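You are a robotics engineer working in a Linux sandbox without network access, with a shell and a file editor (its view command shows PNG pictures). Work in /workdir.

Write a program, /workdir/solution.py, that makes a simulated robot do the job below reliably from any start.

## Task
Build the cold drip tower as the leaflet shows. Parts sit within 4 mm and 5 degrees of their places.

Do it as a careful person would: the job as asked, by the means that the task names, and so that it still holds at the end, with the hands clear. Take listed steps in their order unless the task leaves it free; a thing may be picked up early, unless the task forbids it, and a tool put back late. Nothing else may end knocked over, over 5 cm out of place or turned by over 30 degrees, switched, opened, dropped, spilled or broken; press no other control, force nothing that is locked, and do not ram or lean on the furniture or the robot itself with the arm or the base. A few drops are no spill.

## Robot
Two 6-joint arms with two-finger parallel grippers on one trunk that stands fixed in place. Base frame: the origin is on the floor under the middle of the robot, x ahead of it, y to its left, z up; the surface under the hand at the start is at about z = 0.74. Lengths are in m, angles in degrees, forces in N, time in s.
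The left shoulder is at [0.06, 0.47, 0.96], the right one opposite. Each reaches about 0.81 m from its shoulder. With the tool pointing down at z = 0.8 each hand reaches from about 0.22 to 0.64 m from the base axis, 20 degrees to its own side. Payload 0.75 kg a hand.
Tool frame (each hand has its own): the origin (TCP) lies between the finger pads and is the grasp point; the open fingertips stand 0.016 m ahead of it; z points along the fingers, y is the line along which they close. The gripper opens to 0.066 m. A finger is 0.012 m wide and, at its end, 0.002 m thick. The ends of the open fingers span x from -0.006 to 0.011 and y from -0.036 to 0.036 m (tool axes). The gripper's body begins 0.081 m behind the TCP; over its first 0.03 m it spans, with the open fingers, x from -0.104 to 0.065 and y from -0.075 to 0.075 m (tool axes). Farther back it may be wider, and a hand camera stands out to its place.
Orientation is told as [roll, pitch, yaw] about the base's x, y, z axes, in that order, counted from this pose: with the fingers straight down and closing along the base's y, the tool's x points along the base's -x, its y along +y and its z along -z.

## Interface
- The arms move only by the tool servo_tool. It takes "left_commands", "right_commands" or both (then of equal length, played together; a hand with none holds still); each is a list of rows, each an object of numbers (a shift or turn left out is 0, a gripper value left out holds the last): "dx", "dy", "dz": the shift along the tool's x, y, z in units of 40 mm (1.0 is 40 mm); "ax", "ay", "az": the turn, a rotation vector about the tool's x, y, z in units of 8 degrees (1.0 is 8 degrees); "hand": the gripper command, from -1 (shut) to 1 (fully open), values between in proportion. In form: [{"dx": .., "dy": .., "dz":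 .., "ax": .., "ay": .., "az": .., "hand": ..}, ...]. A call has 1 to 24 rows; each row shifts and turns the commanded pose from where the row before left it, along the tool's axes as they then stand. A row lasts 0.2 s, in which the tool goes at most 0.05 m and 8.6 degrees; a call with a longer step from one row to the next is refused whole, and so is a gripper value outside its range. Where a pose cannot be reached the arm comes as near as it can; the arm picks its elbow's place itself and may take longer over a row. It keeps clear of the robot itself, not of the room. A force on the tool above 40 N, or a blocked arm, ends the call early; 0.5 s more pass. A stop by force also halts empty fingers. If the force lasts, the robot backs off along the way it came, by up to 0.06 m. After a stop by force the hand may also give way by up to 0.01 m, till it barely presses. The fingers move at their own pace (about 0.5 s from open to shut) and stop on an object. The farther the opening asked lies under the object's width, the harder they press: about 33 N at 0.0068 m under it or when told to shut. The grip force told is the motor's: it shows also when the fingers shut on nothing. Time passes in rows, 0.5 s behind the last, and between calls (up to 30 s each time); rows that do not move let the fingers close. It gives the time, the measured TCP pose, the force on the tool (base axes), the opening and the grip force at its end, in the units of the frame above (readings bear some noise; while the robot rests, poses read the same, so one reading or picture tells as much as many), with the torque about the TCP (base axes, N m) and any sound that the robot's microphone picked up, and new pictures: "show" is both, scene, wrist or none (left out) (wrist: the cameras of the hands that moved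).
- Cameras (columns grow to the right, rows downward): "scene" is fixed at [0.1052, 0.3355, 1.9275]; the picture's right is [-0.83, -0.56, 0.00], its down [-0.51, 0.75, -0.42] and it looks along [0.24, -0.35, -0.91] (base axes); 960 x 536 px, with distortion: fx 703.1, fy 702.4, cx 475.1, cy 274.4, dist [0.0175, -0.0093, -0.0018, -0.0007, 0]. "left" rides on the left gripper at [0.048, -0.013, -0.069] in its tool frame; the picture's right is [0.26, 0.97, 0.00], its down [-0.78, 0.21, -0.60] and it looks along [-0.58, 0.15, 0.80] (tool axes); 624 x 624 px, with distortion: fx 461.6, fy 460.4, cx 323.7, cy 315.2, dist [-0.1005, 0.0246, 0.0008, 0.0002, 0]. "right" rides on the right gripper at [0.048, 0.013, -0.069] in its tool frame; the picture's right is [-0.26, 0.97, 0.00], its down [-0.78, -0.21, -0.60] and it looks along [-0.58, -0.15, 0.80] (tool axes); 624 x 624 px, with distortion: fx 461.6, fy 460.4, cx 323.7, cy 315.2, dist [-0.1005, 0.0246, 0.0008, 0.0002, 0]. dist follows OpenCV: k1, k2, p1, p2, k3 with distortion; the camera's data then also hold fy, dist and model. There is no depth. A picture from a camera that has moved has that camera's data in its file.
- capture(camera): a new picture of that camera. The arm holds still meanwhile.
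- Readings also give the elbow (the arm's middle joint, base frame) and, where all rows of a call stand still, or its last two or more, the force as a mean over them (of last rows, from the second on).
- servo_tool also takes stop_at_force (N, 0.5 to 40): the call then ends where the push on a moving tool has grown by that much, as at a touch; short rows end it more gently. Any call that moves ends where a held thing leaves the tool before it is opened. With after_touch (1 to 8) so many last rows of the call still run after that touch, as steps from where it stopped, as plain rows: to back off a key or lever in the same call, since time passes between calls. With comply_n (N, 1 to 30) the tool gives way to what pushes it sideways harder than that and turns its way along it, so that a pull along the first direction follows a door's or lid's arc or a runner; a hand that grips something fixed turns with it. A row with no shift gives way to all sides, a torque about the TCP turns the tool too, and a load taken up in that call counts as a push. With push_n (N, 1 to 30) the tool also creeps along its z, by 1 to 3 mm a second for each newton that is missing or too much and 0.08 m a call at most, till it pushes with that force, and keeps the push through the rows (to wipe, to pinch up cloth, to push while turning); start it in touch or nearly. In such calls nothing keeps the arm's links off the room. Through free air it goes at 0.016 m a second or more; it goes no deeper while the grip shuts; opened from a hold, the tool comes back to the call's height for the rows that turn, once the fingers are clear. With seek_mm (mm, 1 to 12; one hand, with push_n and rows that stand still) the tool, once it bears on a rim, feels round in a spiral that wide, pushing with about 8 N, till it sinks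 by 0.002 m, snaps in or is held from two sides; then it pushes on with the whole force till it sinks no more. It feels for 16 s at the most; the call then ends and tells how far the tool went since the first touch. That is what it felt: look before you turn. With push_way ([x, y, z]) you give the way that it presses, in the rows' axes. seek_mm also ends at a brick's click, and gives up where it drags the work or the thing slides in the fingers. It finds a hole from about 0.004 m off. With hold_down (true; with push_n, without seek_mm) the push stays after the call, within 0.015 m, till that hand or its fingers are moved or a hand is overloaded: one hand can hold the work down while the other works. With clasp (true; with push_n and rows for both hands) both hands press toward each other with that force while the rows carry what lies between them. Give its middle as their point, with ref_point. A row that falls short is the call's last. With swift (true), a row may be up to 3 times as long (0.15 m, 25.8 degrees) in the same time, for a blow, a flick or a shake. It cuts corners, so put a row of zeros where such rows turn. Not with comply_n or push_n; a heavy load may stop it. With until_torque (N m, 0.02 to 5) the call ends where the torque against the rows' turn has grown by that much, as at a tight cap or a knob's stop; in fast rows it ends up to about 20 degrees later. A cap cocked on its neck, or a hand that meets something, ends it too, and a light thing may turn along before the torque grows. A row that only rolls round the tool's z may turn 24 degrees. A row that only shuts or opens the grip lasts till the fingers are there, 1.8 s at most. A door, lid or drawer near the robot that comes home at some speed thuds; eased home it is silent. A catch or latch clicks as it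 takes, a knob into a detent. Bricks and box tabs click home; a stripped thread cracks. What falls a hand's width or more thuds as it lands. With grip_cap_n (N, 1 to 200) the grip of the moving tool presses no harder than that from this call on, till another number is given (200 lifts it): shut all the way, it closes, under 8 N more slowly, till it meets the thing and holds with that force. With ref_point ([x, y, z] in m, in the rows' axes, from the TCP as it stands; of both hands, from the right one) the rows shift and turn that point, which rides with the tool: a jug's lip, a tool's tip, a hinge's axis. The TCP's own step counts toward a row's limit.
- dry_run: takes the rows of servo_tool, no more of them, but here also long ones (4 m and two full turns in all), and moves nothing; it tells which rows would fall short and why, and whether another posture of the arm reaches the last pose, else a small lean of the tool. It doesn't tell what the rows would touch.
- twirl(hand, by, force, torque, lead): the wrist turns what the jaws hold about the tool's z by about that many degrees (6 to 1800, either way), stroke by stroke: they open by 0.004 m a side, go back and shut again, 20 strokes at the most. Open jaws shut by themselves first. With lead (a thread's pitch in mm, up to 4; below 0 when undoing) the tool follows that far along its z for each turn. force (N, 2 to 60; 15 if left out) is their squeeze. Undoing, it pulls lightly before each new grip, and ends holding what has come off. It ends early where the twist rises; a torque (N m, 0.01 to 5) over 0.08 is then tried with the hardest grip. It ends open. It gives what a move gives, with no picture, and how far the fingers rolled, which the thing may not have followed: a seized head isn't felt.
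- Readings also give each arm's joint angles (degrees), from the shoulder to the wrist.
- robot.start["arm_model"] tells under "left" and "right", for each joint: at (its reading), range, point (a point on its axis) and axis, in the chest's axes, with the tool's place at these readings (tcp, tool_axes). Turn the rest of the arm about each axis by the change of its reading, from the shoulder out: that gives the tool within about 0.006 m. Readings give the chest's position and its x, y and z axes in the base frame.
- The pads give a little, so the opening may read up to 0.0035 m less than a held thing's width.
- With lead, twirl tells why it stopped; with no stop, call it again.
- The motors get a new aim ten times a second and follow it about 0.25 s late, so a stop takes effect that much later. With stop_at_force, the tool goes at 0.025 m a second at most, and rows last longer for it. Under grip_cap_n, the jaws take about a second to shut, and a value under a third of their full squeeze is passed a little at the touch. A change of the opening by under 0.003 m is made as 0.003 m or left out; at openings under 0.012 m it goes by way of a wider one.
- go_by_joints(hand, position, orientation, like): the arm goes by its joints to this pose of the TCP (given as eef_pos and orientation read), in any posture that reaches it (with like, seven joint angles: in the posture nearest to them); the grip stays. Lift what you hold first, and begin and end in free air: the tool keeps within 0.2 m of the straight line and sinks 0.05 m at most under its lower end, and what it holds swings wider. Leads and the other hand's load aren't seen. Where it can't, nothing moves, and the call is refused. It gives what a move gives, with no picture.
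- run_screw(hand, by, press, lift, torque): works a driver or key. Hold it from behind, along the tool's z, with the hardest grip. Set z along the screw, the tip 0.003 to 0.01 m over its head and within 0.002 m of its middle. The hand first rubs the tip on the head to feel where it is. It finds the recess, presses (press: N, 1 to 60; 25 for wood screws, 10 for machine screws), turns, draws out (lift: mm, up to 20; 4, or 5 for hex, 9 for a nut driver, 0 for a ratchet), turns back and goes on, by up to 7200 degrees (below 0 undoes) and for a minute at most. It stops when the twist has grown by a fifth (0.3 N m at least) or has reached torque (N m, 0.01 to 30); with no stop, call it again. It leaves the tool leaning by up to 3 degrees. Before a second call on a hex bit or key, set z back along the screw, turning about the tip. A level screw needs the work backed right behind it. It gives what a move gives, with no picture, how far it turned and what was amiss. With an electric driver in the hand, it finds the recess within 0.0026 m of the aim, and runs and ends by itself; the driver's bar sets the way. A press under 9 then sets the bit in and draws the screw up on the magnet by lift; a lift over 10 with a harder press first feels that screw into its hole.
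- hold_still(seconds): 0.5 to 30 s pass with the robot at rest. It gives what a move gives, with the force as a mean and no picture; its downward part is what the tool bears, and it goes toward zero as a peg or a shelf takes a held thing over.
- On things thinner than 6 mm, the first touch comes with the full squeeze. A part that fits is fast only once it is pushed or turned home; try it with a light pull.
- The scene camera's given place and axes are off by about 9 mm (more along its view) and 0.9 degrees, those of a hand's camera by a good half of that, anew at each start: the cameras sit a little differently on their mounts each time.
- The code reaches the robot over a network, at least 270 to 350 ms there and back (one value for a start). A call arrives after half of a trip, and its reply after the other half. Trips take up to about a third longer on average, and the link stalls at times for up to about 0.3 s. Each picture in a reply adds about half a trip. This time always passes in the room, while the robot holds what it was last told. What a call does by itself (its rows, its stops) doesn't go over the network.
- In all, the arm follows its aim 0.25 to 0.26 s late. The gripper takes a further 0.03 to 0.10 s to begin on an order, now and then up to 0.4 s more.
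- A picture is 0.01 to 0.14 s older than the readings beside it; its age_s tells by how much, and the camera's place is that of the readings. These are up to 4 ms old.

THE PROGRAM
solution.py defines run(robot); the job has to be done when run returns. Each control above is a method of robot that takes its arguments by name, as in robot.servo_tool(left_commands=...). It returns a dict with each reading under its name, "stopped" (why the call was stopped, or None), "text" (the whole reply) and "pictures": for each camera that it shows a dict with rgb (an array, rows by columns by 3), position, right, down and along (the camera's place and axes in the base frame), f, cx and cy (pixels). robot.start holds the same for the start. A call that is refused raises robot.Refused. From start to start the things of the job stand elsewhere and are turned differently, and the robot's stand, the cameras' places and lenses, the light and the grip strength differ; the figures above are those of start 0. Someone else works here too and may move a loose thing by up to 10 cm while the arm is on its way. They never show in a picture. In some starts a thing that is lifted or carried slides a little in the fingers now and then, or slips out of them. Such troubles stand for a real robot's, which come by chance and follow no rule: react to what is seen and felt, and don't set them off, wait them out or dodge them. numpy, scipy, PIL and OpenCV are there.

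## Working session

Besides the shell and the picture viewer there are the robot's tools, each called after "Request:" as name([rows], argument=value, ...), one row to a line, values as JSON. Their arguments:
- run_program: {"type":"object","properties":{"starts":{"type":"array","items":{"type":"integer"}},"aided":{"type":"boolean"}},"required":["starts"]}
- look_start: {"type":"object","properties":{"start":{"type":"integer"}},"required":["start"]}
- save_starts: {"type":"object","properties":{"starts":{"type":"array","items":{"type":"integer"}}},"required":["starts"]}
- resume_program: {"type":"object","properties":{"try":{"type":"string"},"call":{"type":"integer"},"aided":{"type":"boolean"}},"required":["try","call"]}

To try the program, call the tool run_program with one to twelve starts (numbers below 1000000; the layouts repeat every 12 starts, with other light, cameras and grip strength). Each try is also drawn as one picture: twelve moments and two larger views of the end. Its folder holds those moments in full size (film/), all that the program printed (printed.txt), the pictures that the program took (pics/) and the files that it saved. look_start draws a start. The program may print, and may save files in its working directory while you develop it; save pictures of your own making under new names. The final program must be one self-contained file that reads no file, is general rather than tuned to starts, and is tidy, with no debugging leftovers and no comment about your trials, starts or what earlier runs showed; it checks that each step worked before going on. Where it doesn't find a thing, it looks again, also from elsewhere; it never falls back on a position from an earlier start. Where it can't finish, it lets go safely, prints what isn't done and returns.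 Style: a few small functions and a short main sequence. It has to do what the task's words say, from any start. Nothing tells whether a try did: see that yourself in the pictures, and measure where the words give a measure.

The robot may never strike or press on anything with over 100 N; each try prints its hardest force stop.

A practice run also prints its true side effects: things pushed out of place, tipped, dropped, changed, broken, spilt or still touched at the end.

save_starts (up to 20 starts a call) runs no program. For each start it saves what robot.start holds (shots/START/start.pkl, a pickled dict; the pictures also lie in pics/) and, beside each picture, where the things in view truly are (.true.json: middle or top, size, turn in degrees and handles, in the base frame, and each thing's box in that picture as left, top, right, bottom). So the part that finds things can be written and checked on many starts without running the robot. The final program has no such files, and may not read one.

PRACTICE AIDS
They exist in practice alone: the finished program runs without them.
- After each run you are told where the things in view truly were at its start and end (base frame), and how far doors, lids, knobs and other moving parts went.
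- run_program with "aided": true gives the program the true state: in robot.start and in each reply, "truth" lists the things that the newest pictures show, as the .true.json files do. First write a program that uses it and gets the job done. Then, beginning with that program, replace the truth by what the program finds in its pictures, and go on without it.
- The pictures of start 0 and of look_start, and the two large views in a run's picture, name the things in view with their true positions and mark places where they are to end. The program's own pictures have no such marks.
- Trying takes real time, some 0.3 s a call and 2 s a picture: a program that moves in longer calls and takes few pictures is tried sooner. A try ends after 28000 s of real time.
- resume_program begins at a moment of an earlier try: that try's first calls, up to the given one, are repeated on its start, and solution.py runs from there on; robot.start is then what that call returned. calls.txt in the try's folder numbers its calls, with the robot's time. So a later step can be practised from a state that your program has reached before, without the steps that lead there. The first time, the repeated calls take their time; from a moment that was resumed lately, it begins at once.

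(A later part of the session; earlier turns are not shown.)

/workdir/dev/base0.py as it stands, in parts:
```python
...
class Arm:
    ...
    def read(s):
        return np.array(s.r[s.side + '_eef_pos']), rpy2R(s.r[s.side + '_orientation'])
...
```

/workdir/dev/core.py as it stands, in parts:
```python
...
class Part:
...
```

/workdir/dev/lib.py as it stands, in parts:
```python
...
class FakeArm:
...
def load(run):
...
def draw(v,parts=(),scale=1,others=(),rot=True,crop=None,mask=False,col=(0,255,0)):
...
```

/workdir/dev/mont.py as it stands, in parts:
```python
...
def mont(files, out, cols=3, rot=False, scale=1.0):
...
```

```bash
cd /workdir && cat src/60_room.py src/70_builder.py
```

```text
# ---------------------------------------------------------------- finding ways and grasps

BACK = 65  # how far short of a part the hand looks at it
RISE = 35  # how far a part is lifted straight up
# Per part: the grasp's distance from its axis, the fingertips' height, the depth between them, the width there.
GRIPS = {"carafe": (0, 65, 10, 52.5), "pillar": (0, 76, 12, 22), "shelf": (50, 2.5, 6, 30), "chamber": (0, 64, 9, 59),
         "filter": (0, 55, 6, 14), "flask": (0, 75.5, 7, 55), "lid": (0, 18.5, 6, 18)}


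def box(*spans):
    return list(itertools.product(*(np.linspace(low, high, int((high - low) / 17) + 2) for low, high in spans)))


@functools.cache
def hand_balls(opening):
    """Centres and radii of balls that cover the hand (tool axes)."""
    fingers = [np.linspace(*finger(opening, sign, back)[i:i + 2], 4)
               for sign in (-1, 1) for back in (0, 6, 13, 21, 30, 40, 50, 60, 68) for i in (0, 2)]
    body = (box((-22, 22), (opening / 2 + 7, opening / 2 + 30), (-78, -54)) + box((-22, 32), (0, 75), (-102, -78)) +
            box((-25, 25), (0, 25), (-140, -105)) + box((-104, -50), (0, 22), (-132, -100)) +
            box((42, 66), (0, 23), (-90, -65)))
    body = np.unique(np.vstack([body, np.array(body) * [1, -1, 1]]), axis=0)
    wrist = np.linspace([0, 0, -150], [0, 0, -200], 3)
    return np.vstack([*fingers, body, wrist]), np.repeat([0, 4, 42], [4 * len(fingers), len(body), len(wrist)])


def grasps(name):
    """Tool poses in the part's axes, each with its cost."""
    out, tips, depth, _ = GRIPS[name]
    for tilt, heading in itertools.product((-10, 0, 10, 20, 30, 38, 46, 54, 62, 70), (0, 180) if out else (0,)):
        height = tips + depth * np.cos(np.radians(tilt)) + 5.6 * abs(np.sin(np.radians(tilt)))
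        yield tool_pose((out, 0, height), heading, tilt) @ shift(-3.3, 0, depth - 16), (tilt - 8)**2 / 50


def approach_opening(name):
    return min(OPEN, GRIPS[name][3] + 17)


def release_opening(name):
    return min(OPEN, GRIPS[name][3] + 10)


class Room:
    """What stands on the table, and how the arms get about in it."""

    def __init__(self):
        self.tower, self.loose, self.board = [], [], []
        self.known = np.zeros((0, 2))

    def parts(self, but=()):
        return [part for part in self.tower + self.loose + self.board if part not in but]

    def furniture_gaps(self, points, radii):
        """Gaps to the table (or to what may stand on its unknown stretches), the robot's stand and the leaflet."""
        x, y, z = points.T
        known = (y > self.known[:, 1].min(initial=np.inf) - 150) & (y < self.known[:, 1].max(initial=-np.inf) + 200)
        foot = np.where(abs(y[:, None] - self.known[:, 1]) < 110, self.known[:, 0] + 45, 0).max(1, initial=605)
        gaps = (z - np.where(known, TABLE - 8, 890), np.hypot((x - 180).clip(0), (z - 855).clip(0)) - 8,
                np.maximum(0.88 * (foot - x) + 0.47 * (z - TABLE), z - 1010))
        return [min(FAR, (gap - radii).min()) for gap in gaps]

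    def gaps(self, arm, q, opening, load=None):
        """The gap between the arm in this posture and each thing."""
        _, elbow, wrist, tool = links(arm.side, q)
        centres, radii = hand_balls(round(opening))
        points = [carried(tool, centres), np.linspace(elbow[:3, 3], wrist[:3, 3], 8)]
        points = np.vstack(points + ([carried(tool @ load.pose, load.shape.surface)] if load else []))
        radii = np.r_[radii, [45] * 8, np.zeros(len(points) - len(radii) - 8)]
        return np.array(self.furniture_gaps(points, radii) + [part.gap(points, radii) for part in self.parts()])

    def route(self, arm, goal):
        """Postures by which the arm gets to the goal clear of everything."""
        ends = arm.joints, goal
        need = np.minimum(22, np.minimum(*(self.gaps(arm, q, arm.opening, arm.load) for q in ends)) - 2)

        def detours(q):
            T = forward(arm.side, q)
            inward = -spin(Z, q[0])[:3, 0]
            found = [inverse(arm.side, shift(*(inward * back + [0, 0, up])) @ T)
                     for up, back in itertools.product((0, 45, 90, 150, 220, 300), (0, 70, 150, 240))]
            return [tuple(q)] + [tuple(via) for via in found[1:] if slack(via) > 0]

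        @functools.cache
        def length(a, b):
            return norm(forward(arm.side, a)[:3, 3] - forward(arm.side, b)[:3, 3]) + 1.5 * abs(np.subtract(a, b)).max()

        @functools.cache
        def clear(a, b):
            path = np.linspace(a, b, int(length(a, b) / 14) + 2)
            return all((self.gaps(arm, q, arm.opening, arm.load) >= need).all()
                       for first in (2, 0, 1, 3) for q in path[first::4])

        ways = [(tuple(ends[0]), a, b, tuple(goal)) for a, b in itertools.product(*map(detours, ends))]
        for way in sorted(ways, key=lambda w: sum(map(length, w, w[1:]))):
            if clear(*way[:2]) and clear(*way[2:]) and clear(*way[1:3]):
                return [np.array(b) for a, b in zip(way, way[1:]) if a != b]
        raise Trouble(f"no free way for the {arm.side} arm")

    def viewpoints(self, arm, target, distances, tilts, turns=(0, -20, 20, -40, 40), rolls=(0,)):
        """Free postures in which the hand's camera has the target just beyond the fingertips."""
        heading = bearing(target - SHOULDER[arm.side])
        for tilt, turn, distance, roll in itertools.product(tilts, turns, distances, rolls):
            tool = tool_pose((0, 0, 0), heading + turn, tilt, roll)
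            q = inverse(arm.side, shift(*(target - carried(tool @ arm.mount @ spin(X, 11), [0, 0, distance]))) @ tool)
            if slack(q) > 5 and self.gaps(arm, q, OPEN).min() > 25:
                yield q

    def reach(self, arm, part, grasp, opening, rise):
        """The cost of this grasp on the part, and the part with its axes turned to the best side for it."""
        options, best = [], (np.inf, part)
        for turn in range(0, 360, 120 if part.shape.turns else 15):
            turned = part.at(part.pose @ spin(Z, turn))
            tool = turned.pose @ grasp
            if slack(inverse(arm.side, tool)) > 0:
                poses = tool, tool @ shift(z=-BACK / 2), tool @ shift(z=-BACK), shift(z=rise) @ tool
                path = np.array([inverse(arm.side, T) for T in poses])
                least = min(map(slack, path))
                if least > 0 and np.ptp(path, axis=0).max() < 40:
                    options.append((max(0, 16 - least) + 0.04 * abs(path[0, [3, 5]]).sum(), turn, turned, path))
        for cost, _, turned, path in sorted(options):
            if cost < best[0]:
                gaps = np.min([self.gaps(arm, q, opening) for q in path], axis=0)
                cost += ((15 - gaps).clip(0)**2).sum() / 5 if gaps.min() > 2 else np.inf
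                best = min(best, (cost, turned), key=lambda option: option[0])
        return best

    def spots(self, name, sides):
        """Free places on the table for a part, the handiest for these arms first."""
        shape, rated = SHAPES[name], []
        for x, y in itertools.product(range(300, 561, 20), range(-420, 421, 20)):
            gap = min(part.gap(np.array([[x, y, TABLE + z] for z in (5, 60)]), shape.radius) for part in self.parts())
            far = max(norm(SHOULDER[side][:2] - [x, y]) for side in sides)
            if gap > 15 and x > 275 + shape.radius and self.known[:, 1].min() < y < self.known[:, 1].max():
                rated.append((abs(far - 480) - 2 * gap, x, y))
        chosen = []
        for _, x, y in sorted(rated):
            if all(norm(spot.pose[:2, 3] - [x, y]) > 45 for spot in chosen):
                chosen.append(Part(name, shift(x, y, TABLE)))
        return chosen


# ---------------------------------------------------------------- looking and handling

PLACES = list(itertools.product(range(220, 770, 49), range(-600, 540, 49)))
RELAY = 45  # the cost of setting a part down on the way
NUDGES = [(0, 0), (0, 0), (1.8, 0), (-0.9, 1.6), (-0.9, -1.6), (-2.4, 0), (1.2, 2.1), (1.2, -2.1)]


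def rests(name):
    """The poses in which a part stands upright."""
    return [shift(z=TABLE + z) for z in ((12, 0) if name == "pillar" else (0,))]


class Builder(Room):
    def __init__(self, robot):
        super().__init__()
        self.arms = [Arm(robot, side) for side in SIDES]
        self.working, self.surveys = None, 0

    def travel(self, arm, goal):
        if self.working not in (None, arm):
            self.park(self.working)
        self.working = arm
        for q in self.route(arm, goal):
            arm.sweep(q)

    def park(self, arm):
        self.travel(arm, parked(arm.side))
        self.working = None

    # ------------------------------------------------------------ the table

    def overview(self, arm):
        """Pictures of the arm's half of the table, from other directions each time."""
        arm.grip(OPEN)
        turns = np.roll([0, 25, -25], -self.surveys)
        views, sign = [], np.sign(SHOULDER[arm.side][1])
        for x, y in ((340, 400), (580, 400), (580, 130), (340, 130)):
            target = np.array([x, sign * y, TABLE + 20])
            for q in self.viewpoints(arm, target, (400, 460), (-12, 0, 10, 20, 30), turns):
                self.travel(arm, q)
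                views.append(arm.look())
                break
        return views

    def calibrate(self):
        """Finds the base and each arm's errors. Gives the pictures taken for it."""
        views, sightings, base = [], [], None
        for arm in self.arms:
            views += self.overview(arm)
            measure_mount(arm, [view for view in views if view.arm is arm])
        near = [place for place in PLACES if abs(place[1]) < 350]
        match, base = max((found for view in views for found in search([view], "base", rests("base"), near, (), 1)),
                          key=lambda found: found[0])
        if match < 0.3:
            raise Trouble("the base is not to be seen")
        for arm in self.arms[::-1]:
            free = np.array(list(self.viewpoints(arm, base.middle, (250, 330, 410), (-10, 10, 25, 40), rolls=(-35, 0, 35))))
            used = [view.reading for view in views if view.arm is arm and view.shows(base.middle)] or [arm.reading]
            for _ in range(5):
                used.append(free[np.min([norm((free - q) * [2, 2, 2, 1, 1, 1]) for q in used], axis=0).argmax()])
                self.travel(arm, used[-1])
                views.append(arm.look())
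        sightings = [(view, seen) for view in facing(views, base) if (seen := sight_base(view, base)) is not None]
        if min(sum(view.arm is arm for view, _ in sightings) for arm in self.arms) < 4:
            raise Trouble("too few pictures show the base")
        pose, misfit = solve_calibration(self.arms, sightings, base.pose)
        if np.sort(misfit)[-2] > 5:
            raise Trouble("the pictures of the base disagree")
        self.tower = [base.at(pose)]
        for view in views:
            view.locate()
        return views

    def find_loose(self, views, wanted):
        """Finds the wanted parts in the pictures. Tells whether all were found."""
        rated = [found for name in dict.fromkeys(wanted)
                 for found in search(views, name, rests(name), PLACES, self.tower, 2 * wanted.count(name) + 2)]
        self.loose, missing = [], list(wanted)
        for match, part in sorted(rated, key=lambda found: -found[0]):
            inside = carried(part.pose, part.shape.surface * [0.7, 0.7, 1])
            if match > 0.3 and part.name in missing and all(other.gap(inside) > 1 for other in self.tower + self.loose):
                self.loose.append(part)
                missing.remove(part.name)
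        rated = [refine(facing(views, part), part, self.parts([part])) for part in self.loose]
        self.loose = [part for match, part in rated if match > 0.4]
        self.board += [Part("board", part.pose) for part in self.loose if part.pose[2, 3] > TABLE + 10]
        self.known = np.vstack([self.known] + [part.pose[:2, 3] for part in self.parts()])
        return len(self.loose) == len(wanted)

    # ------------------------------------------------------------ planning a move

    def options(self, parts, opening, rise):
        """For each arm and grasp: the cost of the handiest of these parts, and that part turned to suit."""
        return {(arm, i): min(((*self.reach(arm, part, grasp, opening, rise), part) for part in parts),
                              key=lambda option: option[0])
                for arm in self.arms for i, (grasp, _) in enumerate(grasps(parts[0].name))}

    def plan(self, seats, depth):
        """The next move toward the hardest of the seats: arm, grasp, part, goal, and whether that is the seat."""
        name = seats[0].name
        parts, choices = [part for part in self.loose if part.name == name], list(grasps(name))
        if not parts:
            raise Trouble(f"no {name} is to be seen")

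        def cheapest(takes, puts):
            return min(((takes[key][0] + puts[key][0] + choices[key[1]][1], key) for key in takes),
                       key=lambda option: option[0])

        takes = self.options(parts, approach_opening(name), RISE)
        puts = max((self.options([seat], release_opening(name), depth + HOVER) for seat in seats),
                   key=lambda puts: cheapest(puts, puts)[0])
        moves = [(*cheapest(takes, puts), puts)]
        if moves[0][0] > RELAY + cheapest(takes, takes)[0] / 2 + cheapest(puts, puts)[0] / 2:
            for spot in self.spots(name, {cheapest(ends, ends)[1][0].side for ends in (takes, puts)})[:5]:
                stops = self.options([spot], approach_opening(name), RISE)
                cost, key = cheapest(takes, stops)
                moves.append((cost + cheapest(stops, puts)[0] + RELAY, key, stops))
        cost, key, goals = min(moves, key=lambda move: move[0])
        if cost == np.inf:
            raise Trouble(f"the {name} is out of reach")
        _, turned, part = takes[key]
        part.pose = turned.pose
        return key[0], choices[key[1]][0], part, goals[key][1], goals is puts

    # ------------------------------------------------------------ measuring from close by

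    def measure(self, view, parts, frame, twists, spread, others):
        """The motion that brings these parts onto the picture, how well they match then, and how many edges show."""
        start, _ = scan([view], parts, frame, twists, others, 160)
        return max((fit([view], parts, frame, spread, others, start=guess) for guess in (np.zeros(6), start)),
                   key=lambda found: found[1])

    def measure_part(self, view, part):
        twists = grid(x=(8, 0.8), y=(8, 0.8), w=(4 * part.shape.turns, 1))
        spread = [3, 3, 1, 0.2, 0.2, 3 if part.shape.turns else 0.01]
        move, match, count = self.measure(view, [part], part.pose, twists, spread, self.parts([part]))
        if match < 0.4 or count < 30:
            raise Trouble(f"the {part.name} is not where it was")
        return move @ part.pose

    def measure_load(self, view):
        """Finds how the part sits in the fingers. Gives it as it is in the room."""
        arm = view.arm
        part = arm.load.at(view.hand @ arm.load.pose)
        twists = grid(x=(6, 0.75), z=(9, 0.75), v=(10, 1))
        spread = [1.5, 0.4, 1.5, 0.6, 3, 0.6]
        move, match, count = self.measure(view, [part], view.hand @ shift(3, 0, 8), twists, spread, self.parts())
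        if match < 0.3:
            raise Trouble(f"the {part.name} is not to be seen in the hand")
        arm.load = part.at(inv(view.hand) @ move @ part.pose)
        return part.at(move @ part.pose)

    def measure_tower(self, view, others, height):
        """Gives the tower's shift as this picture shows it at a height."""
        frame = self.tower[0].pose @ shift(z=height - TABLE)
        twists = grid(x=(4, 0.8), y=(4, 0.8), w=(2, 1))
        move, match, count = self.measure(view, self.tower, frame, twists, [1, 1, 0.6, 0.1, 0.1, 0.6], others)
        if match < 0.3 and count > 60:
            raise Trouble("the tower is not where it was")
        level = upright(move @ frame, height) @ inv(frame)
        for part in self.tower:
            part.pose = level @ part.pose
        return level

    # ------------------------------------------------------------ handling

    def take(self, arm, part, grasp):
        width = GRIPS[part.name][3]
        arm.grip(approach_opening(part.name))
        self.travel(arm, inverse(arm.side, part.pose @ grasp @ shift(z=-BACK)))
        part.pose = self.measure_part(arm.look(), part)
        tool = part.pose @ grasp
        for back in (28, 0):
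            arm.line(tool @ shift(z=-back), 6)
            arm.settle(tool @ shift(z=-back), within=1.2, tries=4)
        held = inv(arm.pose) @ part.pose
        arm.grip(0)
        if not width - 5 < arm.opening < width + 2.5:
            raise Trouble(f"the fingers missed the {part.name}")
        self.loose.remove(part)
        arm.load = part.at(shift(y=-carried(held, grasp[:3, 3])[1]) @ held)
        tool = arm.pose
        arm.line(shift(z=14) @ tool, 3)
        arm.line(shift(z=RISE) @ tool, 6)
        self.measure_load(arm.look())

    def put(self, arm, goal, depth):
        """Sets the load down on the table, or, with a depth to go in by, on the tower."""
        self.travel(arm, inverse(arm.side, shift(z=depth + HOVER) @ goal.pose @ inv(arm.load.pose)))
        for nudge in NUDGES:
            view = arm.look()
            load = self.measure_load(view)
            if depth:
                goal.pose = self.measure_tower(view, self.loose + [load], goal.pose[2, 3]) @ goal.pose
            if self.lower(arm, goal.at(shift(*nudge) @ goal.pose), depth):
                break
            arm.line(shift(z=depth + HOVER + goal.pose[2, 3] - (arm.pose @ arm.load.pose)[2, 3]) @ arm.pose, 4)
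        else:
            raise Trouble(f"the {goal.name} does not go in")
        self.let_go(arm)
        (self.tower if depth else self.loose).append(goal)
        seen = self.measure_part(arm.look(), goal)
        if not depth:
            goal.pose = upright(seen, TABLE)

    def lower(self, arm, goal, depth):
        """Lowers the load onto its place. Tells whether it got there."""
        tool, foot = goal.pose @ inv(arm.load.pose), arm.load.pose[:3, 3]
        arm.line(shift(z=depth + 4) @ tool, 5)
        arm.settle(shift(z=depth + 4) @ tool, foot)
        for height in ([depth - 6] if depth > 10 else []) + [-1]:
            arm.line(shift(z=height) @ tool, 2.5)
            if carried(arm.pose, foot)[2] - goal.pose[2, 3] > max(height, 0) + 3.5:
                return False
        error = inv(goal.pose) @ self.measure_load(arm.look()).pose
        return error[2, 3] < 4 and lean(error) < 4

    def let_go(self, arm):
        arm.grip(release_opening(arm.load.name))
        arm.load, tool = None, arm.pose
        arm.line(tool @ shift(z=-25), 4)
        arm.line(tool @ shift(z=-BACK), 8)

    def install(self, name, offsets, depth):
        """Fills one more of these seats."""
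        for _ in range(3):
            seats = [Part(name, self.tower[0].pose @ shift(*offset)) for offset in offsets]
            seats = [seat for seat in seats if all(norm(seat.middle - part.middle) > 5 or part.name != name for part in self.tower)]
            arm, grasp, part, goal, final = self.plan(seats, depth)
            self.take(arm, part, grasp)
            self.put(arm, goal, depth if final else 0)
            if final:
                return
        raise Trouble(f"the {name} does not get nearer to the tower")


def parked(side):
    sign = np.sign(SHOULDER[side][1])
    return inverse(side, tool_pose((330, 520 * sign, 1070), 10 * sign, 0))


HOVER = 20
MIDDLE = [np.zeros(3)]
# The leaflet's steps: part, its seats, their height over the table, how far it goes in.
STEPS = [("carafe", MIDDLE, 21, 7), *[("pillar", CORNERS, 21, 15)] * 3, ("shelf", MIDDLE, 121, 26),
         ("chamber", MIDDLE, 122, 11), ("filter", MIDDLE, 135.7, 62.5), *[("pillar", CORNERS, 133, 14)] * 3,
         ("shelf", MIDDLE, 233, 26), ("flask", MIDDLE, 234, 11), ("lid", MIDDLE, 316, 8)]


def run(robot):
    builder = Builder(robot)
    for arm in builder.arms:
        arm.jump(parked(arm.side))
    builder.find_loose(builder.calibrate(), [step[0] for step in STEPS])
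    for name, seats, height, depth in STEPS:
        builder.install(name, [seat + [0, 0, height] for seat in seats], depth)
    builder.park(builder.working)
```

```bash
cd /workdir && cat dev/spy.py dev/lib.py dev/build.py dev/mont.py && ls runs runs/009_start7 && tail -70 runs/009_start7/trace.txt
```

```text
import pickle, time, traceback, sys, os
np.set_printoptions(linewidth=200, suppress=True, precision=1)
TRACE = open('trace.txt', 'w', buffering=1); T0 = time.time()
def log(*a): print('[%d %ds c%ds]' % (len(SPY.calls), time.time() - T0, time.process_time()), *a, file=TRACE)
class Spy:
    def __init__(s, robot):
        s.robot, s.start, s.Refused, s.calls, s.last = robot, robot.start, robot.Refused, [], robot.start
    def __getattr__(s, name):
        def call(**kw):
            r = getattr(s.robot, name)(**kw)
            s.calls.append((name, kw, {k: v for k, v in r.items() if k not in ('pictures', 'text')}))
            odd = [l for l in r['text'].split('\n') if l.strip() and not l.startswith(('left_', 'right_', 'chest', 'time'))]
            if name != 'capture' and (r.get('stopped') or any(w in r['text'] for w in ('short', 'sound', 'heard', 'thud', 'click'))): log('!!', name, r.get('stopped'), odd[:6])
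            s.last = r
            return r
        return call
VIEWS = []
def wrap(owner, name, after=None, before=None):
    f = getattr(owner, name) if not isinstance(owner, dict) else owner[name]
    def g(*a, **k):
        if before: before(*a, **k)
        r = f(*a, **k)
        if after: after(r, *a, **k)
        return r
    if isinstance(owner, dict): owner[name] = g
    else: setattr(owner, name, g)
def looked(v, self):
    r = SPY.last; p = dict(r['pictures'][self.side]); v.rgb = p['rgb']
    p['rgb'] = cv2.imencode('.png', p['rgb'])[1]
    VIEWS.append(dict(side=self.side, pic=p, reading=v.reading, opening=v.opening, truth=r.get('truth'), call=len(SPY.calls), tag=sys._getframe(2).f_code.co_name,
                      cal=(self.zero.copy(), self.flex.copy(), self.mount.copy(), self.drawn_mount.copy()), measures=[]))
    v.number = len(VIEWS) - 1
wrap(Arm, 'look', looked)
def measured(r, self, view, parts, frame, twists, spread, others):
    who = sys._getframe(2).f_code.co_name; pack = lambda L: [(p.name, p.pose.copy()) for p in L]
    VIEWS[view.number]['measures'].append(dict(who=who, parts=pack(parts), frame=frame, twists=twists if len(twists) < 9 else twists[[0, -1]], spread=spread, others=pack(others), result=r))
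    log('  view', view.number, who, parts[-1].name, untwist(inv(frame) @ r[0] @ frame), 'match %.2f n %d' % r[1:])
wrap(Builder, 'measure', measured)
def where(p): return '%s %s' % (p.name, p.pose[:3, 3].round())
wrap(Builder, 'plan', lambda r, *a: log('PLAN', r[0].side, 'tilt %.0f' % (180 - lean(r[1])), where(r[2]), 'hd %.0f' % bearing(-(r[2].pose @ r[1])[:, 0]), '->', where(r[3]), 'hd %.0f' % bearing(-(r[3].pose @ r[1])[:, 0]), 'final' if r[4] else 'RELAY'))
wrap(Builder, 'lower', lambda r, self, arm, goal, depth: log('  lowered', r, untwist(inv(goal.pose) @ arm.pose @ arm.load.pose), 'F', SPY.calls[-2][2].get(arm.side + '_force')))
wrap(Builder, 'find_loose', lambda r, self, *a: log('FOUND', r, '; '.join(map(where, self.tower[:1] + self.loose))))
wrap(Arm, 'settle', lambda r, self, *a, **k: log('    settled %.1f' % r))
wrap(Arm, 'grip', lambda r, self, o: log('    grip %.1f force %s' % (self.opening, SPY.last[self.side + '_finger_force'])) if o == 0 else None)
wrap(globals(), 'solve_calibration', lambda r, arms, *a: log('CAL', r[1], [(x.zero, x.mount[:3, 3]) for x in arms]))
_init = Trouble.__init__
def _trouble(self, *a): log('TROUBLE', *a); _init(self, *a)
Trouble.__init__ = _trouble
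_run = run
def run(robot):
    global SPY
    SPY = Spy(robot)
    try: _run(SPY)
    except Exception: log(traceback.format_exc()); print(traceback.format_exc()[-400:])
    finally:
        log('END'); pickle.dump((VIEWS, SPY.calls), open('log.pkl', 'wb'))
"""offline helpers: load logs as View objects"""
import sys, pickle, glob
sys.path.insert(0,'/workdir/dev')
import core
from core import *
from mont import mont
class FakeArm:
    def __init__(s, side, cal):
        s.side=side; s.zero,s.flex,s.mount,s.drawn_mount=[np.array(c) for c in cal[:4]]
    true_joints=Arm.true_joints
def load(run):
    V,calls=pickle.load(open(glob.glob(f'/workdir/runs/{run}*/log.pkl')[0],'rb'))[:2]
    arms={}; out=[]
    for i,d in enumerate(V):
        arm=arms.setdefault(d['side'],FakeArm(d['side'],d['cal']))
        arm.reading,arm.opening=d['reading'],d['opening']
        p=dict(d['pic']); p['rgb']=cv2.imdecode(p['rgb'],1)
        v=View(arm,p); v.rgb=p['rgb']; v.tag=d.get('tag'); v.truth=d['truth']; v.number=i; v.d=d
        out.append(v)
    return arms,out,calls
def truth(views):
    T={}
    for v in views:
        for t in v.truth or []:
            if 'centre' not in t: continue
            c=np.array(t['centre'])*1000
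            L=T.setdefault(t['name'],[])
            if not any(norm(c-o[0])<20 for o in L): L.append((c,t['yaw'],t))
    return T
def draw(v,parts=(),scale=1,others=(),rot=True,crop=None,mask=False,col=(0,255,0)):
    im=cv2.resize(v.rgb[...,::-1],None,fx=scale,fy=scale,interpolation=cv2.INTER_CUBIC)
    if mask: im=(im*(0.6+0.4*cv2.resize(v.free,None,fx=scale,fy=scale,interpolation=cv2.INTER_NEAREST))[...,None]).astype(np.uint8)
    for part in parts:
        e=v.visible([part],[p for p in list(parts)+list(others) if p is not part])
        e=e[v.shows(e[:,:3])]
        for p in (v.project(e[:,:3])+.5)*scale-.5:
            cv2.circle(im,(int(p[0]*16),int(p[1]*16)),12,col,-1,cv2.LINE_AA,4)
    if crop is not None:
        c=((v.project(np.array(crop[0],float))+.5)*scale).astype(int); h=int(crop[1]*scale)
        im=cv2.copyMakeBorder(im,h,h,h,h,0); c=np.clip(c,0,624*scale).astype(int); im=im[c[1]:c[1]+2*h,c[0]:c[0]+2*h]
    im=np.ascontiguousarray(im[::-1,::-1] if rot else im)
    cv2.putText(im,f'{getattr(v,"number","")} {getattr(v,"tag","") or ""}',(3,14),0,.5,(0,255,255),1,cv2.LINE_AA)
    return im
np.set_printoptions(linewidth=200,suppress=True,precision=2)
NAMES={'glass carafe':'carafe','water flask':'flask','flask lid':'lid','white filter':'filter','grounds chamber':'chamber','walnut shelf':'shelf','walnut pillar':'pillar','tower base':'base','base':'base'}
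def loadcal(run):
    arms,V,calls=load(run); cal,b=pickle.load(open('/workdir/v/cal.pkl','rb'))[run]
    for s,a in arms.items(): a.zero,a.flex,a.mount=cal[s]
    for v in V: v.locate()
    T=truth(V); c,yaw,_=T['tower base'][0]; D=b@inv(shift(c[0],c[1],740)@spin(Z,yaw+90))
    P=[]
    for name,L in T.items():
        if name in NAMES:
            for c,yaw,t in L:
                p=shift(c[0],c[1],t['foot_top_z'][0]*1000)@spin(Z,yaw+90)@shift(-16*(name=='walnut shelf'))
                P.append(Part(NAMES[name],D@p))
    return V,P
import sys,glob
"""build.py [tail files...]: src/*.py (+ tails) -> solution.py"""
t=''.join(open(f).read() for f in sorted(glob.glob('/workdir/src/*.py')))
open('/workdir/dev/core.py','w').write(t)
for f in sys.argv[1:]: t+='\n\n'+open(f).read()
open('/workdir/solution.py','w').write(t.rstrip()+'\n')
import sys, cv2, numpy as np
def mont(files, out, cols=3, rot=False, scale=1.0):
    ims=[]
    for f in files:
        im=cv2.imread(f) if isinstance(f,str) else f
        if rot: im=cv2.rotate(im,cv2.ROTATE_180)
        if scale!=1: im=cv2.resize(im,None,fx=scale,fy=scale,interpolation=cv2.INTER_AREA if scale<1 else cv2.INTER_CUBIC)
        if isinstance(f,str): cv2.putText(im,f.split('/')[-1][:-4],(4,16),0,0.55,(0,255,255),1,cv2.LINE_AA)
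        ims.append(im)
    h=max(i.shape[0] for i in ims); w=max(i.shape[1] for i in ims)
    ims=[cv2.copyMakeBorder(i,0,h-i.shape[0],0,w-i.shape[1],0) for i in ims]
    while len(ims)%cols: ims.append(np.zeros_like(ims[0]))
    cv2.imwrite(out,np.vstack([np.hstack(ims[i:i+cols]) for i in range(0,len(ims),cols)]))
if __name__=='__main__':
    out,cols,rot,scale=sys.argv[1],int(sys.argv[2]),sys.argv[3]=='1',float(sys.argv[4])
    mont(sys.argv[5:],out,cols,rot,scale)
runs:
002_start2
003_start2
004_start5
005_start1
005_start7
006_start3
006_start7
007_start4
007_start7
007_start9
008_start4
008_start7
008_start9
009_start6
009_start7

runs/009_start7:
calls.txt
film
film.png
log.pkl
pics
printed.txt
solution.py
trace.txt
[175 402s c100s]     settled 0.6
[178 410s c101s]   view 41 measure_load shelf [0.  0.  0.  0.  0.1 0. ] match 0.77 n 96
[178 410s c101s]   lowered True [-1.  -0.7  1.6 -0.   0.1  0.1] F [4.7, -4.5, 8.6]
[182 416s c101s]   view 42 measure_part shelf [-0.3 -0.1  1.4 -0.   0.  -0.2] match 0.72 n 157
[182 418s c103s] PLAN right tilt 30 chamber [ 279. -155.  740.] hd 105 -> chamber [460.  20. 862.] hd 58 final
[186 427s c103s]   view 43 measure_part chamber [-2.7  0.3  0.2 -0.1  0.1  0. ] match 0.75 n 115
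[187 429s c103s]     settled 1.4
[192 432s c103s]     settled 1.2
[193 433s c103s]     grip 56.9 force 32.8
[196 438s c104s]   view 44 measure_load chamber [ 0.2  0.  -0.5 -0.1  0.1  0. ] match 0.72 n 109
[200 449s c105s]   view 45 measure_load chamber [ 0.1 -0.   0.   0.   0.  -0. ] match 0.69 n 109
[200 449s c105s]   view 45 measure_tower shelf [-0.4 -1.4  1.5 -0.  -0.  -0. ] match 0.57 n 144
[201 451s c105s]     settled 1.1
[204 458s c105s]   view 46 measure_load chamber [ 0.   0.  -0.  -0.   0.3  0. ] match 0.60 n 104
[204 458s c105s]   lowered True [ 2.8 -0.5  0.9 -0.3 -0.2 -0. ] F [1.9, 3.1, 5.8]
[208 466s c106s]   view 47 measure_part chamber [ 0.6  0.4  1.2 -0.1  0.1 -0. ] match 0.65 n 108
[208 468s c107s] PLAN right tilt 30 filter [ 406. -170.  740.] hd 75 -> filter [459.  19. 876.] hd 58 final
[211 475s c108s]   view 48 measure_part filter [ 1.   0.5  1.7 -0.1 -0.1 -0. ] match 0.72 n 88
[213 478s c108s]     settled 1.0
[217 482s c108s]     settled 0.5
[218 483s c108s]     grip 12.5 force 32.7
[221 490s c109s]   view 49 measure_load filter [ 0.1  0.  -2.1  0.4  0.  -0.3] match 0.72 n 84
[225 502s c109s]   view 50 measure_load filter [ 0.1 -0.  -0.1 -0.2  0.   0.1] match 0.61 n 83
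[225 502s c109s]   view 50 measure_tower chamber [-0.1  1.1  1.  -0.  -0.  -0.2] match 0.67 n 90
[228 508s c109s]     settled 1.0
[230 519s c109s]   lowered False [ 5.4 -0.2  7.  -0.  -1.1  0.2] F [12.6, 16.2, 3.1]
[232 530s c110s]   view 51 measure_load filter [-0.  -0.  -0.  -0.2  1.4  0.1] match 0.60 n 81
[232 530s c110s]   view 51 measure_tower chamber [-0.3  0.3  0.4 -0.  -0.1 -0.1] match 0.62 n 61
[233 532s c110s]     settled 0.7
[235 545s c110s]   lowered False [ 4.6 -1.4  6.9 -0.2 -1.1 -0.1] F [11.4, 14.0, 3.6]
[237 555s c110s]   view 52 measure_load filter [-0.1  0.   0.  -0.1  1.1  0.1] match 0.61 n 80
[237 555s c110s]   view 52 measure_tower chamber [-0.1 -1.   0.4 -0.  -0.   0.1] match 0.76 n 47
[242 561s c110s]     settled 0.7
[244 573s c110s]   lowered False [ 5.  -1.   7.1 -0.  -1.1  0. ] F [12.3, 15.8, 1.9]
[246 582s c111s]   view 53 measure_load filter [-0.  -0.   0.  -0.1  1.2  0.1] match 0.59 n 77
[246 582s c111s]   view 53 measure_tower chamber [ 2.   2.7  1.  -0.  -0.   0.1] match 0.60 n 33
[251 588s c111s]     settled 0.5
[253 597s c111s]   lowered False [ 4.5 -1.1  7.3 -0.2 -1.1  0.2] F [9.4, 10.9, 3.1]
[255 609s c112s]   view 54 measure_load filter [-0.1  0.   0.  -0.1  1.4  0. ] match 0.63 n 77
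[255 609s c112s]   view 54 measure_tower chamber [-0.9 -1.  -0.3 -0.  -0.  -0.5] match 0.84 n 16
[260 616s c112s]     settled 0.3
[263 627s c112s]   lowered False [ 2.6  0.5  7.5  0.2 -0.9  0.1] F [0.1, 1.7, 6.7]
[265 634s c112s]   view 55 measure_load filter [-0.1 -0.   0.1 -0.   1.4  0. ] match 0.63 n 75
[265 634s c113s]   view 55 measure_tower chamber [ 0.2 -0.6 -0.1  0.   0.   0.1] match 0.75 n 22
[270 640s c113s]     settled 0.6
[272 649s c113s]   lowered False [ 2.9 -0.2  7.   0.1 -1.   0. ] F [2.8, 3.9, 3.5]
[274 657s c113s]   view 56 measure_load filter [-0.1  0.   0.1  0.1  1.  -0. ] match 0.64 n 73
[274 657s c113s]   view 56 measure_tower chamber [-0.6  0.5 -0.  -0.  -0.   0. ] match 0.81 n 11
[279 663s c114s]     settled 0.4
[280 665s c114s]   lowered False [ 4.4 -0.2 64.  -0.  -1.4 -0.4] F [-3.0, -1.6, -0.8]
[282 670s c114s]   view 57 measure_load filter [-0.   0.  -0.1  0.1 -0.6 -0. ] match 0.62 n 74
[282 670s c114s]   view 57 measure_tower chamber [-0.4 -0.2 -0.1  0.  -0.   0. ] match 1.00 n 3
[290 685s c114s]     settled 0.4
[292 696s c114s]   lowered False [ 5.2 -0.4 10.4 -0.1 -1.2 -0. ] F [3.0, 4.7, 2.6]
[293 705s c114s] TROUBLE the filter does not go in
[293 705s c114s] Traceback (most recent call last):
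  File "solution.py", line 1121, in run
    try: _run(SPY)
         ~~~~^^^^^
  File "solution.py", line 1065, in run
    builder.install(name, [seat + [0, 0, height] for seat in seats], depth)
    ~~~~~~~~~~~~~~~^^^^^^^^^^^^^^^^^^^^^^^^^^^^^^^^^^^^^^^^^^^^^^^^^^^^^^^^
  File "solution.py", line 1040, in install
    self.put(arm, goal, depth if final else 0)
    ~~~~~~~~^^^^^^^^^^^^^^^^^^^^^^^^^^^^^^^^^^
  File "solution.py", line 1008, in put
    raise Trouble(f"the {goal.name} does not go in")
<run_path>.Trouble: the filter does not go in

[293 705s c114s] END
```

```bash
cd /workdir; ls start0 start0/pics
```

```text
start0:
pics

start0/pics:
000_left.json
000_left.png
000_right.json
000_right.png
000_scene.json
000_scene.png
```

View /workdir/runs/009_start7/film.png

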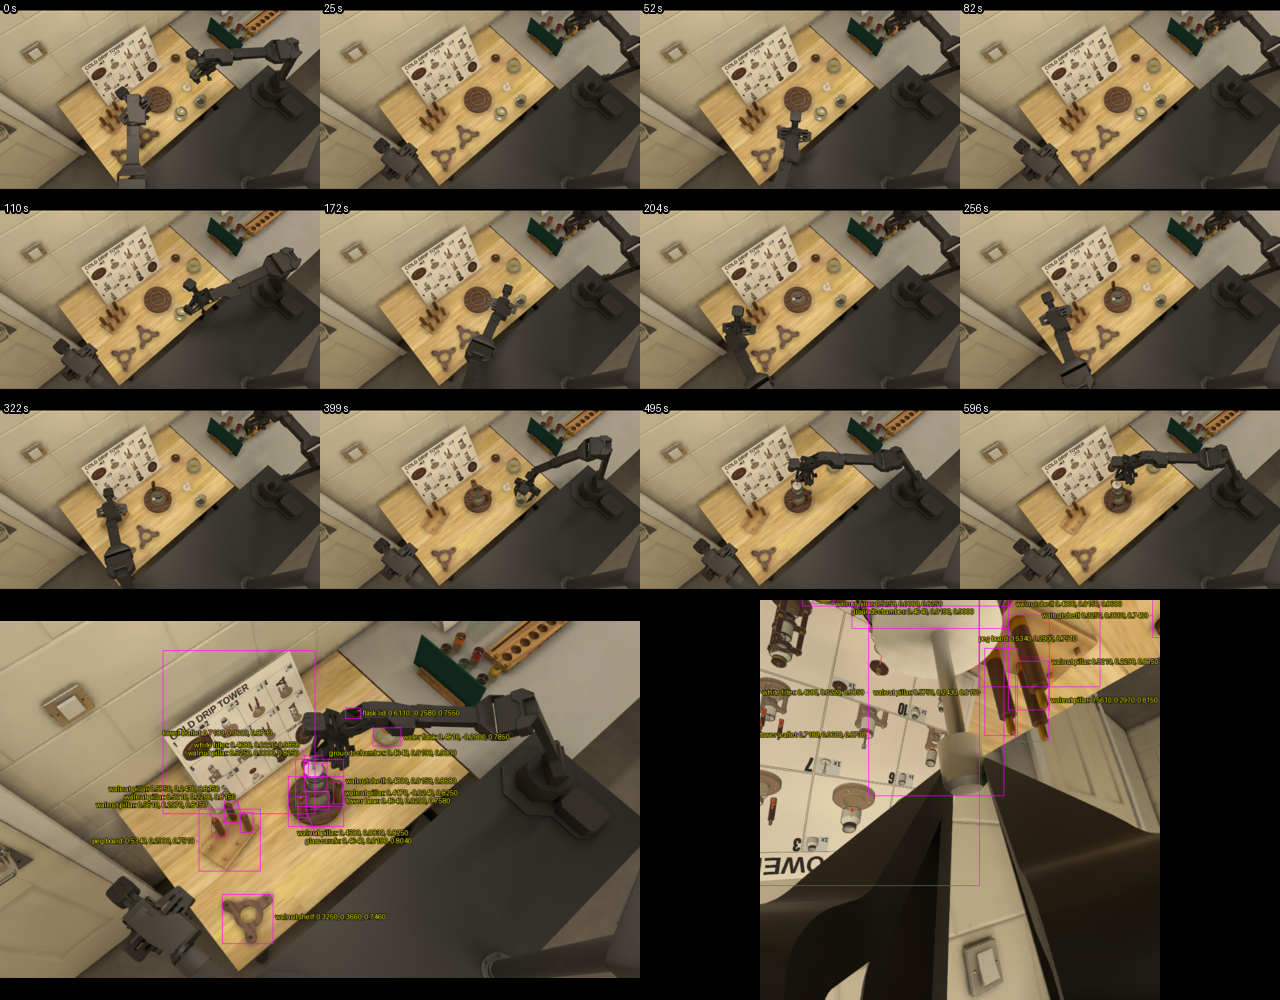

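```bash
cd /workdir && tail -45 runs/009_start6/trace.txt | head -32; cat start0/pics/000_scene.json | head -50; ls shots shots/0 shots/0/pics v
```

```text
[234 534s c111s]   lowered False [ 4.9 -0.1  7.   0.1 -1.3 -0.3] F [12.5, 13.8, 3.1]
[236 543s c112s]   view 51 measure_load filter [-0.1 -0.   0.1  0.1  1.5 -0. ] match 0.71 n 86
[236 543s c112s]   view 51 measure_tower chamber [-0.  -0.   0.9  0.   0.1 -0.1] match 0.60 n 205
[237 545s c112s]     settled 0.5
[239 553s c112s]   lowered False [ 3.6  0.3  6.8  0.  -1.1 -0.4] F [3.4, 3.1, -1.4]
[241 561s c112s]   view 52 measure_load filter [ 0.1  0.   0.8 -0.   1.3  0. ] match 0.73 n 86
[241 561s c113s]   view 52 measure_tower chamber [ 0.  -0.   0.8  0.   0.1 -0. ] match 0.58 n 201
[243 564s c113s]     settled 0.6
[245 573s c113s]   lowered False [ 4.2 -0.3  7.2 -0.1 -0.9 -0.2] F [1.3, 1.7, 3.8]
[247 584s c113s]   view 53 measure_load filter [-0.1 -0.   0.1 -0.1  1.5  0. ] match 0.75 n 87
[247 584s c113s]   view 53 measure_tower chamber [-1.1 -0.2  1.1  0.  -0.1  0.1] match 0.64 n 164
[248 586s c113s]     settled 0.9
[250 597s c113s]   lowered False [ 3.5 -0.2  7.1 -0.2 -0.9 -0.2] F [11.6, 13.3, 3.0]
[252 608s c114s]   view 54 measure_load filter [-0.1 -0.  -0.  -0.1  1.9  0. ] match 0.74 n 88
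[252 608s c114s]   view 54 measure_tower chamber [ 0.1  0.2  0.8 -0.  -0.1 -0.2] match 0.66 n 152
[258 616s c114s]     settled 0.9
[260 626s c114s]   lowered False [ 5.3 -2.3  7.2 -0.3 -1.1 -0.3] F [7.8, 7.1, 2.8]
[262 636s c115s]   view 55 measure_load filter [-0.1 -0.  -0.1 -0.2  1.3  0.1] match 0.73 n 89
[262 637s c115s]   view 55 measure_tower chamber [ 1.  -0.3  1.   0.1  0.1  0.1] match 0.69 n 139
[264 640s c115s]     settled 0.8
[267 651s c115s]   lowered False [ 5.   0.4  6.9  0.1 -1.3 -0.2] F [2.1, 3.9, 9.3]
[269 659s c116s]   view 56 measure_load filter [-0.1  0.   0.   0.1  1.5 -0. ] match 0.75 n 90
[269 659s c116s]   view 56 measure_tower chamber [-0.5  0.6  1.1 -0.1 -0.  -0.4] match 0.65 n 147
[273 664s c116s]     settled 0.3
[276 678s c116s]   lowered False [ 4.4 -0.1  7.2 -0.1 -0.9  0.1] F [1.9, 1.7, 9.8]
[278 688s c116s]   view 57 measure_load filter [-0.  -0.   0.1 -0.   1.2  0. ] match 0.72 n 89
[278 688s c117s]   view 57 measure_tower chamber [-0.5 -0.8  0.5 -0.  -0.   0.5] match 0.69 n 98
[283 694s c117s]     settled 0.8
[285 706s c117s]   lowered False [ 4.7 -1.2  7.  -0.2 -0.9 -0. ] F [-0.3, 0.3, 3.0]
[286 713s c117s] TROUBLE the filter does not go in
[286 713s c117s] Traceback (most recent call last):
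  File "solution.py", line 1121, in run
{"position": [0.1052, 0.3355, 1.9275], "right": [-0.8283, -0.5603, 0.0], "down": [-0.5077, 0.7504, -0.4233], "along": [0.2372, -0.3506, -0.906], "f": 703.1, "cx": 475.1, "cy": 274.4, "fy": 702.4, "dist": [0.0175, -0.0093, -0.0018, -0.0007, 0], "model": "radial", "age_s": 0.035}shots:
0
1
10
11
2
3
4
5
6
7
8
9

shots/0:
pics
start.pkl

shots/0/pics:
000_left.json
000_left.png
000_left.true.json
000_right.json
000_right.png
000_right.true.json
000_scene.json
000_scene.png
000_scene.true.json

v:
D.pkl
a.png
b.png
basefit.pkl
cal.pkl
kin.pkl
scenes0.png
scenes1.png
scenes2.png
```

```bash
cd /workdir && cat > dev/lib_add.py <<'EOF'
EOF
python3 - <<'EOF'
import re
s=open('/workdir/dev/lib.py').read()
s=s.replace("""        arm=arms.setdefault(d['side'],FakeArm(d['side'],d['cal']))
""","""        arm=FakeArm(d['side'],d['cal']); arms[d['side']]=arm
""")
s+='''
def measured(v,scale=1,crop=None,**k):
    parts=[];others=[]
    for m in v.d['measures']:
        parts+=[Part(n,m['result'][0]@p) for n,p in m['parts']]
    return draw(v,parts,scale,crop=crop,**k)
'''
open('/workdir/dev/lib.py','w').write(s)
EOF
rm dev/lib_add.py
cat > dev/show.py <<'EOF'
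from lib import *
run=sys.argv[1]; ids=[int(a) for a in sys.argv[2].split(',')]; plain=len(sys.argv)>3
arms,V,calls=load(run)
mont([draw(V[i]) if plain else measured(V[i]) for i in ids],'/workdir/v/a.png',min(3,len(ids)) if len(ids)!=4 else 2)
EOF
cd dev && python3 show.py 009_start6 43,46,47,48,49,50
```

```text
(no output)
```

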